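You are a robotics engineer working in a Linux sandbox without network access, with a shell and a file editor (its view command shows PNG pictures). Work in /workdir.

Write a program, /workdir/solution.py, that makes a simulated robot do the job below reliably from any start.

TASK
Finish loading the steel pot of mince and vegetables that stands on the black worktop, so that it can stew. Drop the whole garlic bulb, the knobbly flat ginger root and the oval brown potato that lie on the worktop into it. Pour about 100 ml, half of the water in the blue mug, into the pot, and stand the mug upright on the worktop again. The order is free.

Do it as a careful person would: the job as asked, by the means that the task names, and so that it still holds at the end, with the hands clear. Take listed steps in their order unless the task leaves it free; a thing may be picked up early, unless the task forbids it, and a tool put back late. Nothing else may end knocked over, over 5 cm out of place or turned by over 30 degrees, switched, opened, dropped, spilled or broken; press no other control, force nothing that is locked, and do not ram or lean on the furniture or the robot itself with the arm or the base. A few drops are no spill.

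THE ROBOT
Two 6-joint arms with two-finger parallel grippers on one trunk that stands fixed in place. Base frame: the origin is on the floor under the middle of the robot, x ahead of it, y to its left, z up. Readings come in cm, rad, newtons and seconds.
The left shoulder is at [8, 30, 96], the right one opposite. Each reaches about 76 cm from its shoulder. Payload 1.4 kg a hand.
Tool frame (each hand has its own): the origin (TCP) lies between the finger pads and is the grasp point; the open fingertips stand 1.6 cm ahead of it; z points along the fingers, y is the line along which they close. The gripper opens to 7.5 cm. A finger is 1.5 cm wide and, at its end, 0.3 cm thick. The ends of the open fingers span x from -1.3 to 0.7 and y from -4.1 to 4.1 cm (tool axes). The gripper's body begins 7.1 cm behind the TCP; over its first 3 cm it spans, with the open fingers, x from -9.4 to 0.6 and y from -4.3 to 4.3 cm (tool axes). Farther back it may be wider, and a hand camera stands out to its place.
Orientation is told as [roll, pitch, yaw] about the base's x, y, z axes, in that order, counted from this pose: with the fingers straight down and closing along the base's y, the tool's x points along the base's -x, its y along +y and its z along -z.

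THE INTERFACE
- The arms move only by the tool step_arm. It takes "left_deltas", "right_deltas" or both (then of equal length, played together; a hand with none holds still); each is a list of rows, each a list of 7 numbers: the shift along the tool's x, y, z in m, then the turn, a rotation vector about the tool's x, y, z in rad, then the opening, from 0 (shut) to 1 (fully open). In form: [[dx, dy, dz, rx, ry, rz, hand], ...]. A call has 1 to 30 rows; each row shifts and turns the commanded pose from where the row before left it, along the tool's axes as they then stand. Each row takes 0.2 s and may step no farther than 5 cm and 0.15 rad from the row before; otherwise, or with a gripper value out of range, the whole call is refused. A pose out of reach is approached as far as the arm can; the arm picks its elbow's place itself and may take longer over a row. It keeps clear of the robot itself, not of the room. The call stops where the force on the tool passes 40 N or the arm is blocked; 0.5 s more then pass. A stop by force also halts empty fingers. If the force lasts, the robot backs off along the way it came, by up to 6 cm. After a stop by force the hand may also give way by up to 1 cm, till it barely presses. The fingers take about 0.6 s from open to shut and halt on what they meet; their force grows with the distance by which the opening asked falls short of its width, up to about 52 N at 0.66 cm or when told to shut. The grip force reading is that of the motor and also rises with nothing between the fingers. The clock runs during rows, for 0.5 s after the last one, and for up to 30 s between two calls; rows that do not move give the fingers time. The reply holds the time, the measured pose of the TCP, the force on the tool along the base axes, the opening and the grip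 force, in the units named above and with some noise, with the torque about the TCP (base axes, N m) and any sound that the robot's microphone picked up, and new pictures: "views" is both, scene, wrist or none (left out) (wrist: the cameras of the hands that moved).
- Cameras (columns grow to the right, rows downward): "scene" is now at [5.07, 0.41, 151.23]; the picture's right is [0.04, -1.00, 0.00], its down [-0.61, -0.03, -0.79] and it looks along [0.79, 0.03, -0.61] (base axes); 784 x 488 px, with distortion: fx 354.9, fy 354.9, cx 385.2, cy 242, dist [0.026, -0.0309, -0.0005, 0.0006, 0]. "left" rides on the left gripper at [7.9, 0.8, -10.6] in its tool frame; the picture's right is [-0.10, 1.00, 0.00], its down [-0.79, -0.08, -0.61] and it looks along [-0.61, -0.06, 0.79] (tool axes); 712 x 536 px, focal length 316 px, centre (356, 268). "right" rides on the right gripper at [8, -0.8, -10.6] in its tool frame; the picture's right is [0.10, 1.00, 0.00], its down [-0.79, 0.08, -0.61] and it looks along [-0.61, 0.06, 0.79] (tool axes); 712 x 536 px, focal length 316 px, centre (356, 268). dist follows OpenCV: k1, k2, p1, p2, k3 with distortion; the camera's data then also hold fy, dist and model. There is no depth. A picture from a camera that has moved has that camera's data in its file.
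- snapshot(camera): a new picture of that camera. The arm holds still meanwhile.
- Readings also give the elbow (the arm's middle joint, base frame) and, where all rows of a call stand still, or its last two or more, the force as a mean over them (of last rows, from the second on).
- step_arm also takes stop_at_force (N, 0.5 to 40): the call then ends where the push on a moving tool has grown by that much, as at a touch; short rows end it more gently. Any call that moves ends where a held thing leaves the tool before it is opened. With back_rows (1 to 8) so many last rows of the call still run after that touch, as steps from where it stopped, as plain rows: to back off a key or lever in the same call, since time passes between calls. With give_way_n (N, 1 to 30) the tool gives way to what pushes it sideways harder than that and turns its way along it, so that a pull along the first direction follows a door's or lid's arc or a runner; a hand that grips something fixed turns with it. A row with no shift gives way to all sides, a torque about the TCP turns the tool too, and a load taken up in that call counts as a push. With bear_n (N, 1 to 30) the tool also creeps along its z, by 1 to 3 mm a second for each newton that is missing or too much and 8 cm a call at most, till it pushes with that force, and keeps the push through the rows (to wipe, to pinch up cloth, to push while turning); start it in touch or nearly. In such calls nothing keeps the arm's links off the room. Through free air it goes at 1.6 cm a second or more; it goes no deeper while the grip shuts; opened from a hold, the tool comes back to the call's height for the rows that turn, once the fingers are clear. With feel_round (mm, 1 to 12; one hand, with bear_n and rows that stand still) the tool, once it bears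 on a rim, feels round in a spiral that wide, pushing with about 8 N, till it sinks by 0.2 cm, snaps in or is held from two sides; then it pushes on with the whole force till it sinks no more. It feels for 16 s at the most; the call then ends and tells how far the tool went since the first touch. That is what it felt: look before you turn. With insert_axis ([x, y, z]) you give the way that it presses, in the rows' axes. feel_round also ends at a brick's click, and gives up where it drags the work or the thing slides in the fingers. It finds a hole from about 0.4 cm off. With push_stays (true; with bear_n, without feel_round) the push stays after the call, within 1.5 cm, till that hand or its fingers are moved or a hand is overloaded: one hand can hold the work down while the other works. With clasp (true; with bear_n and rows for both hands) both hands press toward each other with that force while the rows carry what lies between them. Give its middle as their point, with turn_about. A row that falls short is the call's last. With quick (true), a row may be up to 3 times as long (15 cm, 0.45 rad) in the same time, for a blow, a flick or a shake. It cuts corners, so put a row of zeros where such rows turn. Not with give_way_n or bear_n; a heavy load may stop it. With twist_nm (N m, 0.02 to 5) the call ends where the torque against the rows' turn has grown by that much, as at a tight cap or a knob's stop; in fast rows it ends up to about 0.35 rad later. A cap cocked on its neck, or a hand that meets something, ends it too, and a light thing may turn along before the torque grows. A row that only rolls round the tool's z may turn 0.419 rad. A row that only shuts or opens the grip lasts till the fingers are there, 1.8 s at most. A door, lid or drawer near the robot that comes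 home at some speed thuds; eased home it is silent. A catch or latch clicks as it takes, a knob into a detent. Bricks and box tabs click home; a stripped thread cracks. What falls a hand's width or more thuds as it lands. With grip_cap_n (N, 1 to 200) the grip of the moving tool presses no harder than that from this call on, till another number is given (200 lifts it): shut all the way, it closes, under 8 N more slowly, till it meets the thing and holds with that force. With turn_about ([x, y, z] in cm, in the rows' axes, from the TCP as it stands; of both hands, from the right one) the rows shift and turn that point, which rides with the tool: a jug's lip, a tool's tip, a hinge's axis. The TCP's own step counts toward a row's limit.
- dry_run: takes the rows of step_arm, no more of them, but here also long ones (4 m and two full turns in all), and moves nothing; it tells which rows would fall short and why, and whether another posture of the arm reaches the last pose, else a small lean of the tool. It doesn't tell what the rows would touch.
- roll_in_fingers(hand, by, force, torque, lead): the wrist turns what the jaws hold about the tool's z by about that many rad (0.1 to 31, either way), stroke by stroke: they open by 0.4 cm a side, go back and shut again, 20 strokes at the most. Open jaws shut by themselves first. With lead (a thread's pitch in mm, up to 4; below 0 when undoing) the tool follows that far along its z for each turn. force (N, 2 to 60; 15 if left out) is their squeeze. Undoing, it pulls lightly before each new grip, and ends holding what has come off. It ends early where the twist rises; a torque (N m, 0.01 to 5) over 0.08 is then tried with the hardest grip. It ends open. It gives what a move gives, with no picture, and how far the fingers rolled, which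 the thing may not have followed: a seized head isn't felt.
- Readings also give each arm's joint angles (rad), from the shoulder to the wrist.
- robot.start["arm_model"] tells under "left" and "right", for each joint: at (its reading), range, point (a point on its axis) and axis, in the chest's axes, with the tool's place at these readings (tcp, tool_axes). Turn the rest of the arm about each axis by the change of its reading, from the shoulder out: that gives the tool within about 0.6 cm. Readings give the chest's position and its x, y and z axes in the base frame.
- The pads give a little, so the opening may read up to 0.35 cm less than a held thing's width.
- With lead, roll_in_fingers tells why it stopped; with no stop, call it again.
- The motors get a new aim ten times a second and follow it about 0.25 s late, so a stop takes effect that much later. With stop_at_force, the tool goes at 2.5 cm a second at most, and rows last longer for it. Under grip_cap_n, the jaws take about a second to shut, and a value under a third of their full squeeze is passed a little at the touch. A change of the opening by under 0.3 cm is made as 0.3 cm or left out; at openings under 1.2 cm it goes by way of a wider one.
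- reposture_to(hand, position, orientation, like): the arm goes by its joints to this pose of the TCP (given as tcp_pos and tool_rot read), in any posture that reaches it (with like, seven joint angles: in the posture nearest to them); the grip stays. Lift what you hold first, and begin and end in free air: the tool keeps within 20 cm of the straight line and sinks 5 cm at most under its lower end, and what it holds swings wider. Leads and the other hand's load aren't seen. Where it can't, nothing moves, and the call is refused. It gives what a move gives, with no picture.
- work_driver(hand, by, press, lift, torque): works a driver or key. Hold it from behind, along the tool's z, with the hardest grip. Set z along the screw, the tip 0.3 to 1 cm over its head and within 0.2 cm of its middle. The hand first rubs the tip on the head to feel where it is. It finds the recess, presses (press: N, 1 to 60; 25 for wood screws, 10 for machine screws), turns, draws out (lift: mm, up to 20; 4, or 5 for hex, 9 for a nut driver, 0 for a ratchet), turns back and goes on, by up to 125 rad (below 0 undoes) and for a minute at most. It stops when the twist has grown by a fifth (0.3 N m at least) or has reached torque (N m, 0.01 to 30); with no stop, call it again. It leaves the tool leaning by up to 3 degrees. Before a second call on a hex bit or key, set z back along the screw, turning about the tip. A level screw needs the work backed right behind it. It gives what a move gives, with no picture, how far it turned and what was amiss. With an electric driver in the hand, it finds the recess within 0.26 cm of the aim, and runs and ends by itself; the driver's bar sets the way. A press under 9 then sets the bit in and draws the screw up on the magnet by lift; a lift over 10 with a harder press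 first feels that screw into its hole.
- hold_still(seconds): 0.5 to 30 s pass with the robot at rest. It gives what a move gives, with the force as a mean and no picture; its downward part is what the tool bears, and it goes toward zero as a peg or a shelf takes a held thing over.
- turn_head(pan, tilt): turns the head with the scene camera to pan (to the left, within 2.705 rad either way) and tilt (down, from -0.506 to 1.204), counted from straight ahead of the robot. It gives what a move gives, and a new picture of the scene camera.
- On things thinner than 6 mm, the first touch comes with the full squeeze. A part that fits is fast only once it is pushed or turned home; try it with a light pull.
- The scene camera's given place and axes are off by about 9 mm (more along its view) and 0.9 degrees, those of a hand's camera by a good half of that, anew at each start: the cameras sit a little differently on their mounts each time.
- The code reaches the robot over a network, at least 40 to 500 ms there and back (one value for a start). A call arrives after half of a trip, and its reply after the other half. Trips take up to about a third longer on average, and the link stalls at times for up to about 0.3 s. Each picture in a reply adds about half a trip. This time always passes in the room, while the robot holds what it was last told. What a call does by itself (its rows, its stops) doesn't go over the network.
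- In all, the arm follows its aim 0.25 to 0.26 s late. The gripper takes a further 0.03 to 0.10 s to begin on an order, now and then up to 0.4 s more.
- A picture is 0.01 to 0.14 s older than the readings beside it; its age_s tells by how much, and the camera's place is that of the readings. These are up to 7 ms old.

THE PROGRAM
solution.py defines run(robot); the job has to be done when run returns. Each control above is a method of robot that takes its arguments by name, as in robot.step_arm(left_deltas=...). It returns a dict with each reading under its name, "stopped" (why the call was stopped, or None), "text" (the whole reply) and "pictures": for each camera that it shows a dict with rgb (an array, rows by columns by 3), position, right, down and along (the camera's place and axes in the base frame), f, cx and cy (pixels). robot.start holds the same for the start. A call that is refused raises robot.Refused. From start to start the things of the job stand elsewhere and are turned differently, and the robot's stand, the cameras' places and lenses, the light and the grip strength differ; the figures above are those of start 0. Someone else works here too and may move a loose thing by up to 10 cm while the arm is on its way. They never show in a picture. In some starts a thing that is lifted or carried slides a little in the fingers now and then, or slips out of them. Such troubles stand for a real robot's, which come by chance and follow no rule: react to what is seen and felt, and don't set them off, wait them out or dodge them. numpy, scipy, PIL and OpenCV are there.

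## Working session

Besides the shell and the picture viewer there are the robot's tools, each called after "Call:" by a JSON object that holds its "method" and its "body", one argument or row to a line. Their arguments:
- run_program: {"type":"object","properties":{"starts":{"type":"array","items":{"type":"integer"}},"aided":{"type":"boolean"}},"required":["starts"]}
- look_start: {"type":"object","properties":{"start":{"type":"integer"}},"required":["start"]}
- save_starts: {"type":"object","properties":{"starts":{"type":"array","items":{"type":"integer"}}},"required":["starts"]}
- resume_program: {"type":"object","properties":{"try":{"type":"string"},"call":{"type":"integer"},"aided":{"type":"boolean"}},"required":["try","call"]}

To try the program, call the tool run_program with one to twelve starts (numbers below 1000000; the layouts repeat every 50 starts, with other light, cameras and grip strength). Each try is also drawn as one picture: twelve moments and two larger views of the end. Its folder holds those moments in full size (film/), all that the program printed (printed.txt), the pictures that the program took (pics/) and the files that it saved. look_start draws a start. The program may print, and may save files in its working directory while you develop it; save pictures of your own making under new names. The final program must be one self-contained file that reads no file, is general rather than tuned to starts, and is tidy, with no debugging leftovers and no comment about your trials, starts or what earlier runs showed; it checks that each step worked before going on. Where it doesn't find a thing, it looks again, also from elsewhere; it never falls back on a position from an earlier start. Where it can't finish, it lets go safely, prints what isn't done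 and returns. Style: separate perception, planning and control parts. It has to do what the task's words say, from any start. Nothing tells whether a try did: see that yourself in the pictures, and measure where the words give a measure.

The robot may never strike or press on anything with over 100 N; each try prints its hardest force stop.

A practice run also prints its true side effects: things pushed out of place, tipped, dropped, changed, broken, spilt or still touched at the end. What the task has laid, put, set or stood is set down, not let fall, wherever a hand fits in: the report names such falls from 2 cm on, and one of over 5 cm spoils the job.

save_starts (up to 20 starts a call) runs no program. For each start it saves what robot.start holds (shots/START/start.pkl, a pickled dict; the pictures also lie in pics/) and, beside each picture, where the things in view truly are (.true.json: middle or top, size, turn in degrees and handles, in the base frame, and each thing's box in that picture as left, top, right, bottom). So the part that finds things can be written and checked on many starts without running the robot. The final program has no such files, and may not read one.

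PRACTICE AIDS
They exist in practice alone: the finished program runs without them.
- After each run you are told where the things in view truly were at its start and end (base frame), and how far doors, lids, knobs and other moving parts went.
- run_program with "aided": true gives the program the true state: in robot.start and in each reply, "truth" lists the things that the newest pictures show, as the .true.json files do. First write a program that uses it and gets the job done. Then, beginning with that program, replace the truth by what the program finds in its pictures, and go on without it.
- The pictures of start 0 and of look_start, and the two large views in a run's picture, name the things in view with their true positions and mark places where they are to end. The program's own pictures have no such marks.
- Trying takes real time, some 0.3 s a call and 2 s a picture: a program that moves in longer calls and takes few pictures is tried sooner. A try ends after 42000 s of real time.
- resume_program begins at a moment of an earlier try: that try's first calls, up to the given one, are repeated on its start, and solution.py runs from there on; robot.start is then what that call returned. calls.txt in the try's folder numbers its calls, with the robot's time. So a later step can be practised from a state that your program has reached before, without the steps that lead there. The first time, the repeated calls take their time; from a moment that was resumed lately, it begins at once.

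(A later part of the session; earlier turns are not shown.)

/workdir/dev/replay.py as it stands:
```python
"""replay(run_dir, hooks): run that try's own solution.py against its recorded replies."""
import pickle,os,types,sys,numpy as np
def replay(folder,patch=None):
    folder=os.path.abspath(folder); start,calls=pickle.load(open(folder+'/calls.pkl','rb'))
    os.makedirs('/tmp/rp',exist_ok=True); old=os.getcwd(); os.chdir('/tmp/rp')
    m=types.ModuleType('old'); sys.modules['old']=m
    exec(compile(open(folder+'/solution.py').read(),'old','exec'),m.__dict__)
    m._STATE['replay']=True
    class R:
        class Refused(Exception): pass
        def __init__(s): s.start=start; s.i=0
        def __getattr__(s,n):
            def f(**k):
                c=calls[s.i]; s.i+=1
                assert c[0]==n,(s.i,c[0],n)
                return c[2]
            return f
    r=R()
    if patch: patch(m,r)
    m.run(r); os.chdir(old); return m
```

```bash
cd /workdir; for s in 39 41; do echo == $s; grep -v '  learn' runs/024_start$s/dbg.txt | sed -n '/patch garlic/,$p' | head -60 | cut -c1-250; done
```

```text
== 39
[63|170s] patch garlic bulb 19.375
[63|170s] survey {'pot': (66.6, 16.8, 90), 'mug': (59.2, -18.7, -18), 'oil bo': (79.4, -15.2, 0)} in pot {'potato': (62.9, 19.2), 'ginger': (65.1, 10.6), 'garlic': (71.9, 12.4)}
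[64|172s] survey {'pot': (66.5, 16.8, 90), 'mug': (59.1, -18.7, -18), 'oil bo': (79.4, -15.2, 0)} in pot {'potato': (62.9, 19.2), 'ginger': (65.1, 10.6), 'garlic': (71.9, 12.4)}
[65|179s]   go r [ 60.5 -18.4 108.7] err [ 0.   -0.02  0.36] dq [-0.  -0.5  0.4 -0.5  0.   0. ] lead [0. 0. 0. 0. 0. 0.] w 7.5
[66|180s] water 206 depth 3.54
[66|180s] pour rating right 43.8 wrist offset -4.1
[67|196s]   go r [ 56.2 -22.5 105.2] err [ 0.03  0.07 -0.26] dq [ 0.   0.3 -0.1  0.1  0.2  0.2] lead [0. 0. 0. 0. 0. 0.] w 3.59
[69|200s]   go r [ 57.6 -22.5 103.2] err [-0.09 -0.01  0.12] dq [-0.  -0.3  0.2  0.   0.  -0.1] lead [0. 0. 0. 0. 0. 0.] w 3.59
[71|203s]   go r [ 60.  -22.2  99.6] err [-0.16  0.03  0.24] dq [ 0.1 -0.2 -0.3  0.6 -0.2 -0.1] lead [0. 0. 0. 0. 0. 0.] w 3.59
[72|205s]   go r [ 60.4 -22.3  99.7] err [ 0.21 -0.08  0.34] dq [-0.2 -0.2 -0.  -0.6  0.1 -0.1] lead [-0.1  0.2  0.2 -0.5  0.2  0.1] w 3.59
[73|206s]   go r [ 60.4 -22.2  99.6] err [ 0.19 -0.02  0.23] dq [-0.1 -0.1 -0.1 -0.4  0.  -0.1] lead [ 0.   0.3  0.2 -0.1  0.1  0.2] w 3.59
[74|207s]   go r [ 60.3 -22.2  99.4] err [ 0.12 -0.01  0.01] dq [-0.  -0.1  0.3 -0.6  0.  -0.1] lead [0.1 0.3 0.3 0.2 0.1 0.2] w 3.59
[74|207s] reached mug right q [ 7.5 33.7 66.3 34.7 -0.  -0.2] cost 1.67 width 0.7 pitch 45.0
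[75|209s] shut 1.05 54.7
[75|209s] TAKEN mug right w 1.05 home [ 59.37 -18.91  91.99] -9.0 truth ([60.4, -19.4, 96.8], -6.0, 1)
[76|210s] held: moved [ 0.06 -0.08 -0.05] [-0.6 -0.5  0.6] depth 2.90 w 1.05 tilt 0.8 centre [ 61.29 -19.15  96.72] truth {'centre': [60.4, -19.4, 96.8], 'tilt': 1}
[78|216s]   go lag [ 0.2 -2.7 -1.7 -4.   0.4 -0.8] model 3.5 F [3.1, -0.2, -6.4]
[78|216s]   go r [ 59.4 -22.1 101.2] err [-0.27  0.11 -0.62] dq [0.1 0.4 0.  0.8 0.4 0.1] lead [0.1 0.3 0.3 0.2 0.1 0.2] w 1.05
[79|217s]   go lag [ 0.1 -2.5 -2.1 -3.9  0.5 -0.6] model 3.6 F [4.9, 0.8, -4.6]
[79|217s]   go r [ 59.4 -22.1 101.6] err [-0.18  0.11 -0.21] dq [ 0.1 -0.1  0.4  0.1  0.1 -0.1] lead [ 0.  -0.1  0.2 -0.4 -0.2  0.1] w 1.05
[80|218s]   go lag [ 0.1 -2.5 -2.1 -3.9  0.5 -0.6] model 3.6 F [4.4, 0.6, -4.8]
[80|218s] held: moved [ 0.    0.   -0.01] [ 0. -0. -0.] depth 2.89 w 1.05 tilt 0.7 centre [ 60.38 -19.16  98.62] truth {'centre': [59.6, -19.7, 98.8], 'tilt': 1}
[81|225s]   go lag [ 0.3 -0.6 -2.6 -4.3 -0.8 -0.9] model 3.8 F [-4.5, -1.6, -4.4]
[81|225s]   go r [ 57.3  -5.3 102.6] err [-0.33 -0.06  0.72] dq [-0.1 -1.3  0.8  0.1  0.6 -0. ] lead [ 0.  -0.   0.1 -0.2 -0.1  0. ] w 0.67
[82|226s]   go lag [ 0.3 -0.6 -2.5 -4.4 -0.8 -0.9] model 3.8 F [-4.6, -2.0, -5.2]
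[82|226s] held: moved [-0.37 -0.18  0.05] [ -1.4 -11.9   1.1] depth 3.22 w 0.67 tilt 12.1 centre [ 58.8   -2.19 100.16] truth {'centre': [58.3, -2.7, 100.0], 'tilt': 10}
[82|226s] MISHAP the right arm cannot reach that far
[83|228s]   go lag [ 0.3 -0.6 -2.6 -4.4 -0.8 -0.9] model 3.8 F [-4.0, -1.7, -6.6]
[83|228s] held: moved [ 0. -0. -0.] [-0.  0.  0.] depth 3.21 w 0.67 tilt 12.0 centre [ 58.79  -2.23 100.07] truth {'centre': [58.3, -2.7, 100.0], 'tilt': 10}
[83|228s] MISHAP the right arm cannot reach that far
[84|230s]   go lag [ 0.3 -0.6 -2.5 -4.4 -0.8 -0.9] model 3.8 F [-3.9, -2.6, -5.7]
[84|230s] held: moved [-0. -0.  0.] [ 0. -0. -0.] depth 3.22 w 0.67 tilt 11.9 centre [ 58.79  -2.23 100.02] truth {'centre': [58.3, -2.7, 100.0], 'tilt': 10}
[84|230s] MISHAP the right arm cannot reach that far
[85|231s]   go lag [ 0.3 -0.6 -2.6 -4.3 -0.8 -0.9] model 3.8 F [-4.0, -2.2, -5.5]
[85|231s] held: moved [ 0.  0. -0.] [ 0.  0. -0.] depth 3.22 w 0.67 tilt 11.9 centre [ 58.8   -2.25 100.02] truth {'centre': [58.3, -2.7, 100.0], 'tilt': 10}
[85|231s] MISHAP the right arm cannot reach that far
[86|233s]   go lag [ 0.3 -0.6 -2.6 -4.3 -0.8 -0.9] model 3.8 F [-3.5, -1.9, -6.3]
[86|233s] held: moved [ 0.  0. -0.] [ 0.  0. -0.] depth 3.21 w 0.67 tilt 11.9 centre [ 58.83  -2.28 100.01] truth {'centre': [58.3, -2.7, 100.0], 'tilt': 10}
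[86|233s] MISHAP the right arm cannot reach that far
[87|235s]   go lag [ 0.3 -0.6 -2.6 -4.3 -0.8 -0.9] model 3.8 F [-3.5, -1.6, -5.2]
[87|235s] held: moved [-0. -0.  0.] [-0. -0.  0.] depth 3.21 w 0.67 tilt 12.0 centre [ 58.85  -2.31 100.04] truth {'centre': [58.3, -2.7, 100.0], 'tilt': 10}
[87|235s] MISHAP the right arm cannot reach that far
[88|236s]   go lag [ 0.3 -0.7 -2.5 -4.3 -0.8 -0.9] model 3.8 F [-3.6, -2.4, -5.8]
[88|236s] held: moved [-0.  0. -0.] [ 0.  0. -0.] depth 3.21 w 0.67 tilt 12.1 centre [ 58.87  -2.31 100.06] truth {'centre': [58.3, -2.7, 100.0], 'tilt': 10}
[88|236s] MISHAP the right arm cannot reach that far
[89|238s]   go lag [ 0.3 -0.7 -2.5 -4.3 -0.8 -0.9] model 3.8 F [-3.6, -2.2, -5.3]
[89|238s] held: moved [ 0.  0. -0.] [ 0.  0. -0.] depth 3.21 w 0.67 tilt 12.0 centre [ 58.87  -2.32 100.04] truth {'centre': [58.3, -2.7, 100.0], 'tilt': 10}
[89|238s] MISHAP the right arm cannot reach that far
[90|240s]   go lag [ 0.3 -0.7 -2.5 -4.3 -0.8 -0.9] model 3.8 F [-3.8, -2.1, -4.6]
[90|240s] held: moved [-0.  0. -0.] [ 0.  0. -0.] depth 3.21 w 0.67 tilt 12.0 centre [ 58.87  -2.31 100.04] truth {'centre': [58.3, -2.7, 100.0], 'tilt': 10}
[90|240s] MISHAP the right arm cannot reach that far
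[91|242s]   go lag [ 0.3 -0.7 -2.5 -4.3 -0.8 -0.9] model 3.8 F [-3.1, -2.2, -5.2]
[91|242s] held: moved [-0.  0.  0.] [ 0. -0. -0.] depth 3.22 w 0.67 tilt 12.0 centre [ 58.85  -2.29 100.01] truth {'centre': [58.3, -2.7, 100.0], 'tilt': 10}
[91|242s] MISHAP the right arm cannot reach that far
[92|243s]   go lag [ 0.3 -0.5 -2.8 -4.2 -0.8 -0.9] model 3.8 F [-3.4, -1.6, -5.8]
[92|243s] held: moved [ 0.  0. -0.] [-0.  0.  0.] depth 3.21 w 0.67 tilt 12.0 centre [ 58.84  -2.29 100.01] truth {'centre': [58.3, -2.7, 100.0], 'tilt': 10}
[92|243s] MISHAP the right arm cannot reach that far
[93|245s]   go lag [ 0.3 -0.5 -2.9 -4.1 -0.8 -0.9] model 3.8 F [-3.7, -1.3, -5.9]
[93|245s] held: moved [-0.  0.  0.] [ 0. -0. -0.] depth 3.22 w 0.67 tilt 12.0 centre [58.85 -2.33 99.98] truth {'centre': [58.3, -2.6, 100.0], 'tilt': 10}
[93|245s] MISHAP the right arm cannot reach that far
== 41
[60|152s] patch garlic bulb 30.0
[60|152s] survey {'pot': (70.1, 12.4, -90), 'mug': (68.2, -16.1, -54), 'oil bo': (82.4, -18.8, 0)} in pot {'potato': (68.6, 9.2), 'ginger': (66.0, 16.0), 'garlic': (67.2, 14.8)}
[61|154s] survey {'pot': (70.1, 12.4, 90), 'mug': (68.3, -16.1, -54), 'oil bo': (82.9, -18.8, 0)} in pot {'potato': (68.6, 9.2), 'ginger': (66.0, 16.0), 'garlic': (67.2, 14.8)}
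[62|162s]   go r [ 65.2 -13.4 109.7] err [-0.22  0.03  0.44] dq [ 0.1 -0.9  0.8 -0.4 -0.1 -0.1] lead [-0.   0.1 -0.3 -0.2 -0.  -0. ] w 7.49
[63|162s] water 206 depth 3.54
[63|162s] pour rating right 24.7 wrist offset -1.2
[64|171s]   go r [ 62.  -14.4 105.3] err [-0.01 -0.1  -0.36] dq [-0.1 -0.   0.7 -0.4  0.2  0.3] lead [-0.   0.  -0.1 -0.1 -0.  -0. ] w 3.58
[66|174s]   go r [ 64.5 -13.9 103.7] err [-0.13 -0.18  0.34] dq [-0.1 -0.6  0.3  0.1 -0.   0. ] lead [-0.   0.  -0.1 -0.1 -0.  -0. ] w 3.58
[67|175s]   go r [ 64.6 -13.8 103.6] err [-0.05 -0.1   0.29] dq [-0.1 -0.4  0.3 -0.2  0.1  0. ] lead [ 0.1  0.4 -0.3 -0.1  0.  -0. ] w 3.58
[68|176s]   go r [ 64.8 -13.7 103.3] err [ 0.13  0.   -0.04] dq [-0.   0.3 -0.4  0.1  0.1  0. ] lead [ 0.2  0.7 -0.5  0.  -0.  -0. ] w 3.58
[70|180s]   go r [ 68.8 -12.5  99.7] err [-0.2   0.02  0.05] dq [-0.  -0.5  0.7  0.1  0.3  0. ] lead [ 0.1  0.5 -0.3  0.  -0.  -0. ] w 3.58
[71|181s]   go r [ 68.8 -12.5  99.4] err [-0.18 -0.02 -0.21] dq [-0.  -0.2  0.4  0.3  0.2  0.1] lead [ 0.1  0.8 -0.8 -0.  -0.2 -0. ] w 3.58
[72|182s]   go r [ 68.9 -12.5  99.4] err [-0.16 -0.02 -0.2 ] dq [-0.  -0.1  0.3  0.3  0.1 -0. ] lead [ 0.1  0.9 -1.1 -0.2 -0.3 -0.1] w 3.58
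[73|183s]   go r [ 69.  -12.6  99.6] err [-0.03 -0.08 -0.09] dq [ 0.   0.2 -0.3  0.5 -0.3 -0.1] lead [ 0.1  1.  -1.3 -0.4 -0.4 -0.1] w 3.58
[73|183s] reached mug right q [14.4 52.5 43.2 24.7  0.2  0.2] cost 6.44 width 0.7 pitch 60.0
[74|184s] shut 1.12 57.1
[74|184s] TAKEN mug right w 1.12 home [ 68.87 -16.02  92.  ] -54.0 truth ([71.7, -17.5, 97.3], -41.0, 8)
[75|185s] held: moved [ 0.04  0.22 -0.23] [-0.1 -6.7  0.2] depth 2.53 w 1.12 tilt 7.1 centre [ 70.68 -17.17  97.11] truth {'centre': [71.7, -17.5, 97.3], 'tilt': 8}
[76|187s] MISHAP the right arm cannot reach that far
[77|188s] held: moved [-0. -0.  0.] [-0. -0.  0.] depth 2.54 w 1.12 tilt 7.1 centre [ 70.68 -17.14  97.14] truth {'centre': [71.7, -17.5, 97.3], 'tilt': 8}
[78|190s]   go r [ 69.  -12.4 100.1] err [-0.02  0.05  0.04] dq [ 0.1  0.1 -0.3  0.3 -0.  -0. ] lead [ 0.1  1.  -1.3 -0.4 -0.4 -0.1] w 1.12
[82|194s] opened at [ -0.89 -24.7    8.43] w 3.62
[83|198s]   go r [ 64.2 -13.6 105. ] err [ 0.42  0.15 -0.41] dq [ 0.   1.  -0.5 -0.7  0.1 -0. ] lead [ 0.1  0.6 -0.8 -0.3 -0.2 -0. ] w 3.62
[84|203s]   go r [ 25.5 -41.6 111. ] err [-0.15 -0.45  0.17] dq [-1.   0.  -0.3 -0.1  0.1  0.9] lead [ 0.   0.3 -0.3 -0.1 -0.1 -0. ] w 3.62
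[85|204s] survey {'pot': (70.0, 12.5, 90), 'mug': (69.7, -15.2, -12), 'oil bo': (82.4, -18.3, 0)} in pot {'potato': (68.6, 9.2), 'ginger': (66.0, 16.0), 'garlic': (67.2, 14.8)}
[87|213s]   go r [ 67.3 -14.3 110.9] err [-0.1  -0.01  0.55] dq [ 0.  -0.6  0.2 -0.3  0.  -0.1] lead [ 0.   0.1 -0.1 -0.  -0.  -0. ] w 7.49
[88|213s] water 205 depth 3.58
[88|213s] MISHAP the mug cannot be taken
[90|221s]   go r [ 25.5 -41.4 110.9] err [-0.07 -0.22  0.17] dq [-0.4  0.2 -0.5  0.2 -0.   0.5] lead [ 0.   0.  -0.1 -0.  -0.  -0. ] w 7.49
[91|222s] survey {'pot': (70.1, 12.5, 90), 'mug': (69.7, -15.2, -12), 'oil bo': (82.4, -18.3, 0)} in pot {'potato': (68.6, 9.2), 'ginger': (66.0, 16.0), 'garlic': (67.2, 14.8)}
[93|231s]   go r [ 67.3 -14.7 110. ] err [-0.08 -0.16  0.13] dq [-0.2 -0.3  0.2  0.1  0.2 -0.3] lead [ 0.  0. -0. -0. -0. -0.] w 7.49
[94|232s] water 205 depth 3.58
[94|232s] MISHAP the mug cannot be taken
[96|240s]   go r [ 25.4 -41.5 110.9] err [-0.16 -0.31  0.19] dq [-0.8  0.1 -0.5  0.2  0.1  0.6] lead [ 0.  0. -0. -0. -0. -0.] w 7.49
[97|241s] survey {'pot': (70.0, 12.4, 90), 'mug': (69.6, -15.3, -12), 'oil bo': (82.4, -18.8, 0)} in pot {'potato': (68.6, 9.2), 'ginger': (66.0, 16.0), 'garlic': (67.2, 14.8)}
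[99|249s]   go r [ 66.8 -14.1 110.6] err [-0.24 -0.22  0.23] dq [-0.2 -1.   1.1 -0.2  0.2  0.1] lead [ 0.  0. -0. -0. -0. -0.] w 7.49
[100|250s] water 205 depth 3.58
[100|250s] MISHAP the mug cannot be taken
[102|258s]   go r [ 25.5 -41.5 110.7] err [-0.08 -0.34  0.14] dq [-0.7  0.1 -0.3 -0.1  0.   0.8] lead [ 0.  0. -0. -0. -0. -0.] w 7.49
[103|259s] survey {'pot': (70.1, 12.4, 90), 'mug': (69.8, -15.3, -12), 'oil bo': (82.9, -18.8, 0)} in pot {'potato': (68.6, 9.2), 'ginger': (66.0, 16.0), 'garlic': (67.2, 14.8)}
[105|267s]   go r [ 67.5 -14.  110.1] err [-0.33 -0.14  0.35] dq [-0.1 -1.8  2.8 -1.5  0.2  0.1] lead [ 0.  0. -0. -0. -0. -0.] w 7.49
[106|268s] water 205 depth 3.58
[106|268s] MISHAP the mug cannot be taken
[108|276s]   go r [ 25.3 -41.5 110.6] err [-0.28 -0.25 -0.05] dq [-0.8 -0.2  0.2  0.1  0.2  0.8] lead [ 0.  0. -0. -0. -0. -0.] w 7.49
[109|277s] survey {'pot': (70.0, 12.4, 90), 'mug': (69.7, -15.3, -12), 'oil bo': (82.9, -18.8, 0)} in pot {'potato': (68.6, 9.2), 'ginger': (66.0, 16.0), 'garlic': (67.2, 14.8)}
[111|286s]   go r [ 65.8 -14.8 110.7] err [-0.26 -0.21  0.34] dq [-0.2 -1.   1.2 -0.4  0.3 -0.2] lead [ 0.  0. -0. -0. -0. -0.] w 7.49
[112|287s] water 205 depth 3.58
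[112|287s] MISHAP the mug cannot be taken
[114|295s]   go r [ 25.5 -41.5 110.7] err [-0.08 -0.23  0.1 ] dq [-0.6  0.3 -0.5  0.3  0.2  0.5] lead [ 0.  0. -0. -0. -0. -0.] w 7.49
[115|296s] survey {'pot': (70.0, 12.5, 90), 'mug': (69.7, -15.2, -12), 'oil bo': (82.4, -18.3, 0)} in pot {'potato': (68.6, 9.2), 'ginger': (66.0, 16.0), 'garlic': (67.2, 14.8)}
[117|306s]   go r [ 63.8 -13.7 108. ] err [-0.06 -0.11  0.29] dq [-0.1 -0.3  0.1 -0.   0.2 -0.1] lead [ 0.  0. -0. -0. -0. -0.] w 7.49
[118|306s] water 205 depth 3.58
[118|306s] MISHAP the mug cannot be taken
[120|315s]   go r [ 25.4 -41.4 110.6] err [-0.19 -0.12 -0.01] dq [-0.5 -0.3  0.2 -0.   0.1  0.4] lead [ 0.  0. -0. -0. -0. -0.] w 7.49
[121|316s] survey {'pot': (69.9, 12.4, 90), 'mug': (69.6, -15.2, -12), 'oil bo': (82.4, -18.8, 0)} in pot {'potato': (68.6, 9.2), 'ginger': (66.0, 16.0), 'garlic': (67.2, 14.8)}
[123|324s]   go r [ 67.5 -14.4 110.1] err [-0.11  0.04  0.4 ] dq [-0.  -0.5  0.4 -0.3  0.3 -0.1] lead [ 0.  0. -0. -0. -0. -0.] w 7.49
[124|325s] water 205 depth 3.58
[124|325s] MISHAP the mug cannot be taken
[126|333s]   go r [ 25.5 -41.6 110.7] err [-0.09 -0.31  0.14] dq [-0.8  0.3 -0.5  0.2  0.2  0.6] lead [ 0.  0. -0. -0. -0. -0.] w 7.49
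[127|334s] survey {'pot': (70.1, 12.4, 90), 'mug': (69.7, -15.3, -12), 'oil bo': (82.9, -18.8, 0)} in pot {'potato': (68.6, 9.2), 'ginger': (66.0, 16.0), 'garlic': (67.2, 14.8)}
```

```bash
cd /workdir; (for s in 40 45 46 44 49 39 41 73; do echo runs/024_start$s; done | xargs -P 2 -n 1 python3 dev/grab.py > /tmp/grab.log 2>&1 &) ; for s in 40 45 46 44 49; do echo == $s; grep -v '  learn\|  go' runs/024_start$s/dbg.txt | head -48 | cut -c1-230; done
```

```text
== 40
[4|10s] mount True [ 7.55 -1.3  -9.73]
[9|24s] mount True [  8.31   0.49 -10.59]
[11|29s] survey {'pot': (64.8, 10.1, 90), 'mug': (66.3, -22.8, 105), 'oil bo': (77.4, -20.9, 0), 'potato': (52.6, -14.4, 0), 'ginger': (54.0, -4.6, 0)} in pot {}
[18|51s] reached potato left q [-51.7  58.4  42.8  29.   41.   43. ] cost 1.78 width 6.4 pitch 60.8
[19|53s] shut 6.24 27.2
[19|53s] TAKEN potato left w 6.24 home [ 52.63 -14.47  92.  ] 4.0 truth ([53.5, -15.1, 94.6], 0.0, 0)
[26|69s] opened at [-4.26  1.15  6.49] w 7.49
[28|77s] patch potato 15.0
[28|77s] survey {'pot': (64.9, 10.1, 90), 'mug': (66.4, -22.8, 108), 'oil bo': (77.9, -20.9, 0), 'ginger': (54.1, -4.7, 0)} in pot {'potato': (59.8, 11.7)}
[29|82s] survey {'pot': (64.9, 10.0, 90), 'mug': (66.3, -22.9, 105), 'oil bo': (77.4, -20.9, 0), 'ginger': (54.0, -4.7, 0)} in pot {'potato': (59.8, 11.7)}
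[34|99s] reached ginger root right q [ 32.5  26.4 100.7  -4.8 -21.1 -13. ] cost 3.95 width 6.6 pitch 60.0
[35|101s] shut 6.5 57.3
[35|101s] TAKEN ginger root right w 6.5 home [54.21 -4.79 92.  ] -0.1 truth ([55.1, -5.0, 93.4], 0.0, 0)
[37|106s] STOPPED stopped in row 9 (right hand): the held thing left the tool; the commanded pose is now the measured one
[37|106s] TEXT ['heard: thud']
[37|106s] MISHAP the right arm was stopped (stopped in row 9 (right hand): the held thing left the tool; the commanded pose is now the measured one)
[41|112s] opened at [ -5.64 -22.05  16.64] w 7.49
[44|120s] patch ginger root 0.0
[44|120s] survey {'pot': (64.9, 9.9, 90), 'mug': (66.4, -22.9, 105), 'oil bo': (77.4, -20.9, 0), 'ginger': (57.0, -14.9, -6)} in pot {'potato': (59.8, 11.7)}
[46|129s] MISHAP the ginger root is 7.5 cm from where it was
[48|136s] survey {'pot': (64.9, 10.0, 90), 'mug': (66.4, -22.8, 108), 'oil bo': (77.9, -20.9, 0), 'ginger': (64.5, -12.2, 4)} in pot {'potato': (59.8, 11.7)}
[55|155s] reached ginger root right q [ 18.5  38.8  72.4  21.9 -10.8  -9.8] cost 10.28 width 2.7 pitch 47.5
[56|157s] shut 2.24 57.2
[56|157s] TAKEN ginger root right w 2.24 home [ 64.59 -12.37  92.  ] 4.0 truth ([65.9, -12.8, 93.4], 5.0, 1)
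[61|171s] opened at [-3.6  -5.83  9.75] w 5.12
[63|179s] patch ginger root 24.6875
[63|179s] survey {'pot': (64.8, 10.0, 90), 'mug': (66.3, -22.9, 105), 'oil bo': (77.4, -20.9, 0)} in pot {'potato': (59.8, 11.7), 'ginger': (65.4, 5.8)}
[66|188s] survey {'pot': (64.8, 10.0, 90), 'mug': (66.3, -22.9, 105), 'oil bo': (77.4, -20.9, 0), 'garlic': (51.7, 21.8, 0)} in pot {'potato': (59.8, 11.7), 'ginger': (65.4, 5.8)}
[70|201s] MISHAP the garlic bulb is not where it was
[76|218s] survey {'pot': (64.8, 10.0, 90), 'mug': (66.3, -22.8, 105), 'oil bo': (77.4, -20.9, 0)} in pot {'potato': (59.8, 11.7), 'ginger': (65.4, 5.8)}
[76|218s] MISHAP the garlic bulb is not to be seen
[81|231s] survey {'pot': (64.8, 10.0, 93), 'mug': (66.2, -22.8, 108), 'oil bo': (77.4, -20.9, 0)} in pot {'potato': (59.8, 11.7), 'ginger': (65.4, 5.8)}
[81|231s] MISHAP the garlic bulb is not to be seen
[86|243s] survey {'pot': (64.8, 10.1, 90), 'mug': (66.3, -22.8, 108), 'oil bo': (77.4, -20.9, 0)} in pot {'potato': (59.8, 11.7), 'ginger': (65.4, 5.8)}
[86|243s] MISHAP the garlic bulb is not to be seen
[91|256s] survey {'pot': (64.9, 10.1, 90), 'mug': (66.3, -22.8, 108), 'oil bo': (77.9, -20.9, 0), 'garlic': (51.4, 21.5, 0)} in pot {'potato': (59.8, 11.7), 'ginger': (65.4, 5.8)}
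[96|270s] MISHAP the garlic bulb is not where it was
[102|288s] survey {'pot': (64.9, 10.1, 90), 'mug': (66.4, -22.8, 108), 'oil bo': (77.4, -20.9, 0)} in pot {'potato': (59.8, 11.7), 'ginger': (65.4, 5.8)}
[102|288s] MISHAP the garlic bulb is not to be seen
[103|290s] survey {'pot': (64.9, 10.0, 93), 'mug': (66.4, -22.9, 108), 'oil bo': (77.4, -20.9, 0)} in pot {'potato': (59.8, 11.7), 'ginger': (65.4, 5.8)}
[105|298s] water 206 depth 3.54
[105|298s] pour rating right 10.2 wrist offset 1.3
[113|321s] reached mug right q [ 4.6 46.3 48.7 35.4 -9.2 -7.9] cost 2.81 width 0.7 pitch 50.0
[114|323s] shut 1.34 56.3
[114|323s] TAKEN mug right w 1.34 home [ 66.38 -23.04  92.  ] 108.0 truth ([67.0, -22.0, 96.8], 108.0, 0)
[115|324s] held: moved [-0.07 -0.3  -0.17] [ 1.4  2.4 -1.7] depth 2.97 w 1.34 tilt 3.2 centre [ 65.89 -21.28  96.56] truth {'centre': [67.0, -22.0, 96.8], 'tilt': 0}
[119|332s] held: moved [ 0.01  0.01 -0.  ] [ 0.1 -0.4 -0.1] depth 2.98 w 1.34 tilt 0.3 centre [ 64.89 -21.14  98.53] truth {'centre': [66.0, -22.0, 98.6], 'tilt': 3}
[121|342s] held: moved [-0.01 -0.01  0.  ] [-0.1  0.1  0.2] depth 2.97 w 1.34 tilt 0.9 centre [53.67 -7.4  98.91] truth {'centre': [55.0, -8.4, 99.2], 'tilt': 3}
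== 45
[4|9s] mount True [  7.75  -0.3  -10.17]
[9|21s] mount True [  7.2    0.4  -10.43]
[11|26s] survey {'pot': (69.3, 11.4, 90), 'mug': (66.1, -19.7, -57), 'oil bo': (81.9, -19.3, 0), 'potato': (55.2, -17.2, -83), 'ginger': (58.6, -3.2, 0), 'garlic': (56.2, 22.9, 0)} in pot {}
[18|45s] reached potato right q [17.5 40.2 58.4 62.5  3.9 78.7] cost 1.33 width 6.4 pitch 19.0
[19|47s] shut 6.43 29.1
[19|47s] TAKEN potato right w 6.43 home [ 55.34 -17.3   92.  ] -84.4 truth ([56.5, -17.8, 94.6], -84.0, 0)
[26|62s] opened at [-4.02 -3.16 11.04] w 7.5
[28|69s] patch potato 38.75
[28|69s] survey {'pot': (69.2, 11.5, 90), 'mug': (66.1, -19.7, -57), 'oil bo': (81.4, -19.3, 0), 'ginger': (58.5, -3.1, 0), 'garlic': (56.2, 23.0, 0)} in pot {'potato': (66.6, 9.6)}
[29|73s] survey {'pot': (69.3, 11.5, 90), 'mug': (66.1, -19.7, -57), 'oil bo': (81.9, -19.3, 0), 'ginger': (58.6, -3.1, 0), 'garlic': (56.2, 23.1, 0)} in pot {'potato': (66.6, 9.6)}
[31|83s] MISHAP the ginger root is 2.2 cm from where it was
[33|91s] survey {'pot': (69.3, 11.5, -90), 'mug': (66.1, -19.7, -57), 'oil bo': (81.9, -19.3, 0), 'ginger': (58.6, -3.1, 0), 'garlic': (56.3, 23.1, 0)} in pot {'potato': (66.6, 9.6)}
[39|108s] reached ginger root left q [-39.8  57.2  45.   27.5  38.3  29.8] cost 6.51 width 6.6 pitch 60.0
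[40|110s] shut 6.48 50.7
[40|110s] TAKEN ginger root left w 6.48 home [58.99 -3.18 92.  ] -0.8 truth ([60.2, -3.5, 93.4], 0.0, 1)
[46|123s] opened at [-2.63  5.04 10.19] w 7.48
[48|130s] patch ginger root 20.625
[48|130s] survey {'pot': (69.3, 11.5, 90), 'mug': (66.1, -19.7, -57), 'oil bo': (81.9, -19.3, 0), 'garlic': (56.3, 23.1, 0)} in pot {'potato': (66.6, 9.6), 'ginger': (65.4, 15.1)}
[49|133s] survey {'pot': (69.3, 11.5, 90), 'mug': (66.1, -19.7, -57), 'oil bo': (81.9, -19.3, 0), 'garlic': (56.2, 23.1, 0)} in pot {'potato': (66.6, 9.6), 'ginger': (65.4, 15.1)}
[53|144s] MISHAP the garlic bulb is not where it was
[55|151s] survey {'pot': (69.3, 11.5, 90), 'mug': (66.1, -19.7, -57), 'oil bo': (81.9, -19.3, 0), 'garlic': (56.2, 23.0, 0)} in pot {'potato': (66.6, 9.6), 'ginger': (65.4, 15.1)}
[64|169s] reached garlic bulb left q [ -2.   34.6  76.7  29.6 -25.7 -28.8] cost 0.56 width 5.4 pitch 45.0
[65|171s] shut 5.35 30.4
[65|171s] TAKEN garlic bulb left w 5.35 home [56.5  23.06 92.  ] -0.0 truth ([58.0, 23.7, 94.6], -90.0, 0)
[70|182s] opened at [-5.48  3.57  9.74] w 7.5
[72|189s] patch garlic bulb 0.0
[73|191s] patch garlic bulb 0.0
[74|193s] patch garlic bulb 0.0
[75|196s] patch garlic bulb 0.0
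[76|198s] patch garlic bulb 0.0
[76|198s] survey {'pot': (69.2, 11.5, -90), 'mug': (66.1, -19.6, -57), 'oil bo': (81.4, -19.3, 0)} in pot {'potato': (66.6, 9.6), 'ginger': (65.4, 15.1)}
[79|207s] patch garlic bulb 2.25
[79|207s] MISHAP the garlic bulb is not to be seen
[82|216s] patch garlic bulb 0.0
[83|219s] patch garlic bulb 0.0
[84|221s] patch garlic bulb 0.0
[85|223s] patch garlic bulb 0.0
[86|226s] patch garlic bulb 0.0
[86|226s] survey {'pot': (69.3, 11.5, 90), 'mug': (66.2, -19.7, -57), 'oil bo': (81.9, -19.3, 0)} in pot {'potato': (66.6, 9.6), 'ginger': (65.4, 15.1)}
[88|234s] patch garlic bulb 1.25
[88|234s] MISHAP the garlic bulb is not to be seen
[90|242s] patch garlic bulb 0.0
[91|245s] patch garlic bulb 0.0
[92|247s] patch garlic bulb 0.0
[93|249s] patch garlic bulb 0.0
[94|251s] patch garlic bulb 0.0
[94|251s] survey {'pot': (69.3, 11.5, 90), 'mug': (66.1, -19.7, -57), 'oil bo': (81.9, -19.3, 0)} in pot {'potato': (66.6, 9.6), 'ginger': (65.4, 15.1)}
[97|262s] patch garlic bulb 3.5
== 46
[4|9s] mount True [  7.34  -1.15 -10.28]
[9|21s] mount True [  7.84   0.31 -11.21]
[11|26s] survey {'pot': (50.6, 7.7, 90), 'mug': (49.6, -28.1, 24), 'oil bo': (63.8, -23.2, 0), 'potato': (38.3, -16.8, 0), 'ginger': (39.8, -7.0, 0)} in pot {}
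[16|42s] reached potato right q [ 21.    9.8 101.2  52.7  -6.6 -20.5] cost 0.38 width 6.4 pitch 17.5
[17|45s] shut 6.36 28.3
[17|45s] TAKEN potato right w 6.36 home [ 38.47 -17.06  91.99] -0.7 truth ([38.5, -17.8, 94.6], 0.0, 0)
[22|58s] opened at [-3.59 -3.38  6.39] w 7.49
[24|65s] patch potato 38.9375
[24|65s] survey {'pot': (50.6, 7.7, 90), 'mug': (49.6, -28.1, 24), 'oil bo': (63.8, -23.2, 0), 'ginger': (39.8, -7.0, 0)} in pot {'potato': (47.2, 5.5)}
[25|69s] survey {'pot': (50.6, 7.7, 90), 'mug': (49.6, -28.0, 24), 'oil bo': (63.8, -23.2, 0), 'ginger': (39.7, -7.0, 0)} in pot {'potato': (47.2, 5.5)}
[30|87s] reached ginger root right q [ 42.    0.2 133.4  -8.4 -28.8 -18.3] cost 4.2 width 6.6 pitch 60.0
[31|89s] shut 6.47 57.4
[31|89s] TAKEN ginger root right w 6.47 home [39.99 -7.03 92.  ] 0.4 truth ([40.1, -7.9, 93.4], 0.0, 0)
[34|98s] POT MOVED [0.35 1.75]
[34|98s] MISHAP the pot has been moved
[46|122s] opened at [-11.23 -16.66   1.9 ] w 7.49
[49|130s] patch ginger root 0.0
[49|130s] survey {'pot': (51.3, 9.6, 87), 'mug': (49.6, -28.1, 24), 'oil bo': (63.8, -23.2, 0), 'ginger': (39.3, -7.3, -7)} in pot {'potato': (47.2, 5.5)}
[54|149s] reached ginger root left q [-58.7  32.5  81.4  32.1  43.1  45.2] cost 1.65 width 6.6 pitch 52.5
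[55|151s] shut 6.47 56.9
[55|151s] TAKEN ginger root left w 6.47 home [39.55 -7.46 92.  ] -7.8 truth ([39.6, -8.1, 93.4], -7.0, 0)
[60|164s] opened at [5.67 1.75 5.52] w 7.49
[62|171s] patch ginger root 20.1875
[62|171s] survey {'pot': (51.2, 9.6, 87), 'mug': (49.6, -28.1, 24), 'oil bo': (63.8, -23.2, 0)} in pot {'potato': (47.2, 5.5), 'ginger': (55.3, 10.0)}
[67|184s] survey {'pot': (51.3, 9.6, 87), 'mug': (49.6, -28.1, 24), 'oil bo': (63.8, -23.2, 0)} in pot {'potato': (47.2, 5.5), 'ginger': (55.3, 10.0)}
[67|184s] MISHAP the garlic bulb is not to be seen
[72|196s] survey {'pot': (51.3, 9.6, 87), 'mug': (49.6, -28.1, 24), 'oil bo': (63.8, -23.2, 0)} in pot {'potato': (47.2, 5.5), 'ginger': (55.3, 10.0)}
[72|196s] MISHAP the garlic bulb is not to be seen
[77|207s] survey {'pot': (51.3, 9.6, 87), 'mug': (49.6, -28.1, 24), 'oil bo': (63.8, -23.2, 0)} in pot {'potato': (47.2, 5.5), 'ginger': (55.3, 10.0)}
[77|207s] MISHAP the garlic bulb is not to be seen
[82|218s] survey {'pot': (51.3, 9.7, 87), 'mug': (49.6, -28.1, 24), 'oil bo': (63.8, -23.2, 0)} in pot {'potato': (47.2, 5.5), 'ginger': (55.3, 10.0)}
[82|218s] MISHAP the garlic bulb is not to be seen
[87|230s] survey {'pot': (51.3, 9.6, 87), 'mug': (49.6, -28.1, 24), 'oil bo': (63.8, -23.2, 0)} in pot {'potato': (47.2, 5.5), 'ginger': (55.3, 10.0)}
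[87|230s] MISHAP the garlic bulb is not to be seen
[92|242s] survey {'pot': (51.3, 9.7, 87), 'mug': (49.6, -28.1, 24), 'oil bo': (63.8, -23.2, 0)} in pot {'potato': (47.2, 5.5), 'ginger': (55.3, 10.0)}
[92|242s] MISHAP the garlic bulb is not to be seen
[93|244s] survey {'pot': (51.2, 9.7, 87), 'mug': (49.6, -28.1, 24), 'oil bo': (63.8, -23.2, 0)} in pot {'potato': (47.2, 5.5), 'ginger': (55.3, 10.0)}
[95|249s] water 206 depth 3.54
[95|249s] pour rating right 2.7 wrist offset -1.0
[100|265s] reached mug right q [-4.7 11.6 94.4 34.   3.1  3.7] cost 0.59 width 0.7 pitch 40.0
[101|267s] shut 0.78 57.7
[101|267s] TAKEN mug right w 0.78 home [ 49.7  -28.43  92.  ] 24.0 truth ([51.5, -28.7, 96.8], 26.0, 0)
[102|268s] held: moved [-0.06  0.08 -0.14] [ 0.1 -0.2 -0.1] depth 2.91 w 0.78 tilt 0.3 centre [ 51.39 -27.39  96.67] truth {'centre': [51.5, -28.7, 96.8], 'tilt': 0}
[105|274s] held: moved [ 0.01  0.01 -0.06] [ 0.5 -0.1 -0.4] depth 2.89 w 0.78 tilt 0.5 centre [ 50.96 -27.54  98.95] truth {'centre': [51.0, -28.7, 99.1], 'tilt': 0}
[109|288s] held: moved [-0.03  0.01  0.04] [-0.1 -0.6  0.1] depth 2.94 w 0.78 tilt 38.9 centre [ 56.16   6.55 108.11] truth {'centre': [56.2, 5.4, 107.8], 'tilt': 39}
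[110|291s] tipped to 38.3 is 39.0 lip [-1.52 -1.42 16.49] dir 152.8 lip angle 100.4 q [ 43.3  35.7  50.5  30.6 -32.8  17.9]
[112|294s] tipped to 38.3 is 38.5 lip [-1.52 -1.42 16.49] dir 152.8 lip angle 100.4 q [ 43.2  36.   50.8  30.6 -32.7  17.3]
[113|295s] held: moved [-0.  0.  0.] [-0. -0.  0.] depth 2.95 w 0.78 tilt 38.6 centre [ 56.17   6.84 107.54] truth {'centre': [56.3, 5.7, 107.2], 'tilt': 38}
== 44
[4|9s] mount True [  7.39  -0.84 -10.66]
[9|22s] mount True [ 6.75  0.47 -9.23]
[11|27s] survey {'pot': (54.4, 5.6, 90), 'mug': (55.2, -19.8, -99), 'oil bo': (67.3, -25.3, 0), 'potato': (43.7, -30.9, -143), 'ginger': (43.5, -9.1, 0)} in pot {}
[17|43s] reached potato right q [-1.7 19.5 89.2 57.2 10.3 35.4] cost 0.37 width 6.4 pitch 17.5
[18|46s] shut 6.4 26.9
[18|46s] TAKEN potato right w 6.4 home [ 43.89 -30.82  92.  ] -145.1 truth ([45.2, -31.0, 94.6], -145.0, 0)
[23|59s] opened at [-4.55 -3.05  5.93] w 7.47
[25|67s] patch potato 33.0
[25|67s] survey {'pot': (54.4, 5.5, 90), 'mug': (55.3, -19.9, -99), 'oil bo': (67.3, -25.3, 0), 'ginger': (43.6, -9.2, 0)} in pot {'potato': (50.5, 1.9)}
[26|71s] survey {'pot': (54.4, 5.6, 90), 'mug': (55.3, -19.9, -99), 'oil bo': (67.3, -25.3, 0), 'ginger': (43.6, -9.2, 0)} in pot {'potato': (50.5, 1.9)}
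[32|90s] reached ginger root left q [-57.6  40.7  73.   31.   52.2  47.9] cost 4.51 width 6.6 pitch 60.0
[33|92s] shut 6.47 55.2
[33|92s] TAKEN ginger root left w 6.47 home [43.75 -9.1  92.  ] 0.1 truth ([45.0, -8.7, 93.4], 0.0, 0)
[38|108s] opened at [ 6.16 -0.45  5.69] w 7.47
[40|115s] patch ginger root 26.5
[40|115s] survey {'pot': (54.4, 5.5, 90), 'mug': (55.3, -19.9, -99), 'oil bo': (67.3, -25.3, 0)} in pot {'potato': (50.5, 1.9), 'ginger': (59.3, 3.4)}
[45|128s] survey {'pot': (54.4, 5.5, 90), 'mug': (55.2, -19.9, -99), 'oil bo': (67.3, -25.3, 0)} in pot {'potato': (50.5, 1.9), 'ginger': (59.3, 3.4)}
[45|128s] MISHAP the garlic bulb is not to be seen
[50|139s] survey {'pot': (54.4, 5.5, 90), 'mug': (55.3, -19.9, -99), 'oil bo': (67.3, -25.3, 0), 'garlic': (41.1, 17.2, 0)} in pot {'potato': (50.5, 1.9), 'ginger': (59.3, 3.4)}
[59|162s] reached garlic bulb left q [-12.5   0.4 123.5  14.2 -19.1 -20.1] cost 0.47 width 5.4 pitch 45.0
[60|164s] shut 5.33 27.6
[60|164s] TAKEN garlic bulb left w 5.33 home [41.74 17.39 91.98] -0.0 truth ([42.9, 18.2, 94.6], -91.0, 0)
[65|176s] opened at [-4.54  5.33  6.1 ] w 7.51
[67|184s] patch garlic bulb 12.8125
[67|184s] survey {'pot': (54.4, 5.5, 90), 'mug': (55.4, -19.9, -99), 'oil bo': (67.3, -25.3, 0)} in pot {'potato': (50.5, 1.9), 'ginger': (59.3, 3.4), 'garlic': (48.8, 10.9)}
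[68|186s] survey {'pot': (54.5, 5.5, 90), 'mug': (55.4, -19.9, -99), 'oil bo': (67.3, -25.3, 0)} in pot {'potato': (50.5, 1.9), 'ginger': (59.3, 3.4), 'garlic': (48.8, 10.9)}
[70|192s] water 205 depth 3.58
[70|192s] pour rating right 3.9 wrist offset 1.4
[78|211s] reached mug right q [ 6.9 29.1 70.6 40.6  5.   6.2] cost 0.76 width 0.7 pitch 40.0
[79|213s] shut 0.81 55.0
[79|213s] TAKEN mug right w 0.81 home [ 55.58 -19.84  92.  ] -98.9 truth ([56.9, -21.5, 96.8], -102.0, 3)
[80|214s] held: moved [-0.11 -0.02 -0.29] [-0.7 -1.5  0.6] depth 2.87 w 0.81 tilt 1.9 centre [ 55.48 -21.51  96.51] truth {'centre': [56.9, -21.5, 96.8], 'tilt': 3}
[83|220s] held: moved [-0.01 -0.01 -0.07] [ 0.6 -0.4 -0.5] depth 2.85 w 0.81 tilt 0.3 centre [ 54.72 -21.8   98.8 ] truth {'centre': [56.1, -21.8, 99.2], 'tilt': 1}
[87|232s] held: moved [ 0.02 -0.04  0.07] [-0.2 -1.1  0.1] depth 2.94 w 0.81 tilt 39.8 centre [ 54.36  -1.94 108.95] truth {'centre': [56.0, -2.0, 109.0], 'tilt': 40}
[88|235s] tipped to 38.7 is 39.2 lip [-3.88 -2.05 17.42] dir 140.7 lip angle -111.8 q [ 43.2  39.8  40.9  43.3 -51.3   1.4]
[90|238s] tipped to 38.7 is 39.1 lip [-3.88 -2.05 17.42] dir 140.7 lip angle -111.8 q [ 43.3  40.2  40.8  43.  -51.3   1.3]
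[91|239s] held: moved [0. 0. 0.] [-0.1 -0.1  0.1] depth 2.94 w 0.81 tilt 39.3 centre [ 54.43  -2.02 108.91] truth {'centre': [56.1, -2.0, 108.9], 'tilt': 39}
[92|242s] tipped to 38.7 is 38.9 lip [-3.88 -2.05 17.42] dir 140.7 lip angle -111.8 q [ 43.4  40.3  42.   42.8 -51.3   1.2]
[94|247s] waited 3.0 tilt [np.float64(38.9)] 39
[95|249s] tipped to 38.7 is 39.0 lip [-3.88 -2.05 17.42] dir 140.7 lip angle -111.8 q [ 43.4  40.2  40.6  43.1 -51.1   1.3]
[96|251s] waited 1.0 tilt [np.float64(39.0)] 39
[98|259s] held: moved [-0.01  0.01 -0.04] [ 0.2  0.3 -0.1] depth 2.90 w 0.81 tilt 0.8 centre [ 55.17 -21.53  99.57] truth {'centre': [56.5, -21.5, 99.7], 'tilt': 1}
[106|271s] opened at [  1.84 -28.67   7.46] w 3.59
[109|279s] survey {'pot': (54.4, 5.5, 90), 'mug': (55.5, -19.9, -108), 'oil bo': (67.3, -25.3, 0)} in pot {'potato': (50.5, 1.9), 'ginger': (59.3, 3.4), 'garlic': (48.8, 10.9)}
== 49
[4|9s] mount True [  6.98  -1.06 -10.58]
[9|22s] mount True [  8.13   1.43 -10.83]
[11|27s] survey {'pot': (50.6, 1.0, 90), 'mug': (40.4, -33.0, -75), 'oil bo': (63.6, -30.1, 0), 'potato': (38.3, -23.6, -1), 'ginger': (39.7, -13.8, -1)} in pot {}
[16|43s] reached potato right q [ 20.4   2.7 110.4  46.6 -21.4 -12.5] cost 1.0 width 6.4 pitch 28.9
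[17|45s] shut 6.24 30.1
[17|45s] TAKEN potato right w 6.24 home [ 38.43 -23.61  91.99] 0.6 truth ([38.5, -23.6, 94.6], 1.0, 1)
[22|58s] opened at [-3.87 -2.1   6.85] w 7.5
[24|65s] patch potato 34.75
[24|65s] survey {'pot': (50.6, 0.9, 90), 'mug': (40.5, -33.0, -75), 'oil bo': (63.6, -30.1, 0), 'ginger': (39.7, -13.8, -1)} in pot {'potato': (46.5, -0.7)}
[25|70s] survey {'pot': (50.6, 0.9, 90), 'mug': (40.5, -33.1, -75), 'oil bo': (63.6, -30.1, 0), 'ginger': (39.8, -13.8, -1)} in pot {'potato': (46.5, -0.7)}
[31|89s] reached ginger root right q [ 33.   -8.1 141.9 -11.2 -21.  -13. ] cost 4.45 width 6.6 pitch 60.0
[32|91s] shut 6.48 52.4
[32|91s] TAKEN ginger root right w 6.48 home [ 39.95 -13.66  92.  ] 0.2 truth ([40.1, -13.6, 93.4], 0.0, 0)
[38|108s] opened at [3.   5.63 5.96] w 7.5
[41|118s] patch ginger root 30.375
[41|118s] survey {'pot': (50.9, 1.2, 90), 'mug': (40.5, -33.0, -75), 'oil bo': (63.6, -30.1, 0)} in pot {'potato': (46.5, -0.7), 'ginger': (53.3, 6.0)}
[46|131s] survey {'pot': (50.8, 1.2, 90), 'mug': (40.4, -33.0, -75), 'oil bo': (63.6, -30.1, 0)} in pot {'potato': (46.5, -0.7), 'ginger': (53.3, 6.0)}
[46|131s] MISHAP the garlic bulb is not to be seen
[49|138s] survey {'pot': (50.8, 1.1, -90), 'mug': (40.5, -33.1, -78), 'oil bo': (63.6, -30.1, 0), 'garlic': (37.7, 13.1, 0)} in pot {'potato': (46.5, -0.7), 'ginger': (53.3, 6.0)}
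[58|161s] reached garlic bulb left q [-23.1  -6.5 129.1  13.5 -11.7 -12. ] cost 0.39 width 5.4 pitch 45.0
[59|163s] shut 5.34 25.6
[59|163s] TAKEN garlic bulb left w 5.34 home [38.02 12.95 91.99] -0.0 truth ([38.2, 13.4, 94.6], -90.0, 0)
[65|178s] opened at [ 5.3  -3.25  6.13] w 7.5
[67|186s] patch garlic bulb 20.125
[67|186s] survey {'pot': (50.8, 1.2, 90), 'mug': (40.4, -33.0, -75), 'oil bo': (63.6, -30.1, 0)} in pot {'potato': (46.5, -0.7), 'ginger': (53.3, 6.0), 'garlic': (54.9, -2.2)}
[68|188s] survey {'pot': (50.8, 1.1, 90), 'mug': (40.5, -33.1, -75), 'oil bo': (63.6, -30.1, 0)} in pot {'potato': (46.5, -0.7), 'ginger': (53.3, 6.0), 'garlic': (54.9, -2.2)}
[70|193s] water 205 depth 3.58
[70|193s] pour rating right 2.4 wrist offset -0.7
[75|208s] reached mug right q [ -9.1  -3.4 105.6  48.3  -7.  -11.5] cost 0.26 width 0.7 pitch 30.0
[76|210s] shut 0.63 51.6
[76|210s] TAKEN mug right w 0.63 home [ 40.43 -33.33  92.01] -78.0 truth ([41.0, -34.7, 96.8], -71.0, 2)
[77|210s] held: moved [-0.25 -0.24 -0.05] [-1.3 -0.4  0.7] depth 2.89 w 0.63 tilt 1.7 centre [ 40.6  -34.88  96.58] truth {'centre': [41.0, -34.7, 96.8], 'tilt': 2}
[80|217s] held: moved [0. 0. 0.] [ 0.   0.1 -0. ] depth 2.89 w 0.63 tilt 0.5 centre [ 40.35 -34.88  98.84] truth {'centre': [40.6, -34.8, 99.0], 'tilt': 1}
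[84|233s] held: moved [ 0.01 -0.01  0.02] [-0.4 -0.3  0.3] depth 2.88 w 0.63 tilt 38.7 centre [ 57.98  -1.89 108.94] truth {'centre': [57.7, -1.1, 109.0], 'tilt': 39}
[85|236s] tipped to 38.7 is 38.9 lip [ 0.22 -0.44 16.88] dir 164.3 lip angle -178.1 q [ 35.9  31.5  53.2  36.6 -23.1  24.5]
[86|238s] tipped to 38.7 is 38.8 lip [ 0.22 -0.44 16.88] dir 164.3 lip angle -178.1 q [ 35.8  31.7  52.3  37.3 -23.1  24.3]
[87|239s] held: moved [-0.   -0.    0.01] [ 0.  -0.1 -0. ] depth 2.89 w 0.63 tilt 38.9 centre [ 57.87  -1.47 108.91] truth {'centre': [57.7, -1.0, 109.0], 'tilt': 39}
[88|242s] tipped to 38.7 is 39.4 lip [ 0.22 -0.44 16.88] dir 164.3 lip angle -178.1 q [ 35.8  32.1  51.   37.5 -23.5  24.3]
[91|248s] waited 3.0 tilt [np.float64(38.6)] 39
[92|251s] tipped to 38.7 is 38.4 lip [ 0.22 -0.44 16.88] dir 164.3 lip angle -178.1 q [ 35.7  32.   52.8  36.7 -22.4  24.1]
[93|252s] waited 1.0 tilt [np.float64(38.3)] 38
[96|264s] held: moved [-0.    0.01 -0.02] [ 0.3  0.3 -0.1] depth 2.89 w 0.63 tilt 0.1 centre [ 40.67 -35.37  99.13] truth {'centre': [41.1, -35.0, 99.4], 'tilt': 0}
[103|276s] opened at [-12.53 -37.75   7.55] w 3.63
[106|282s] survey {'pot': (50.8, 1.2, 90), 'mug': (39.9, -32.9, -72), 'oil bo': (63.6, -30.1, 0)} in pot {'potato': (46.5, -0.7), 'ginger': (53.3, 6.0), 'garlic': (54.9, -2.2)}
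```

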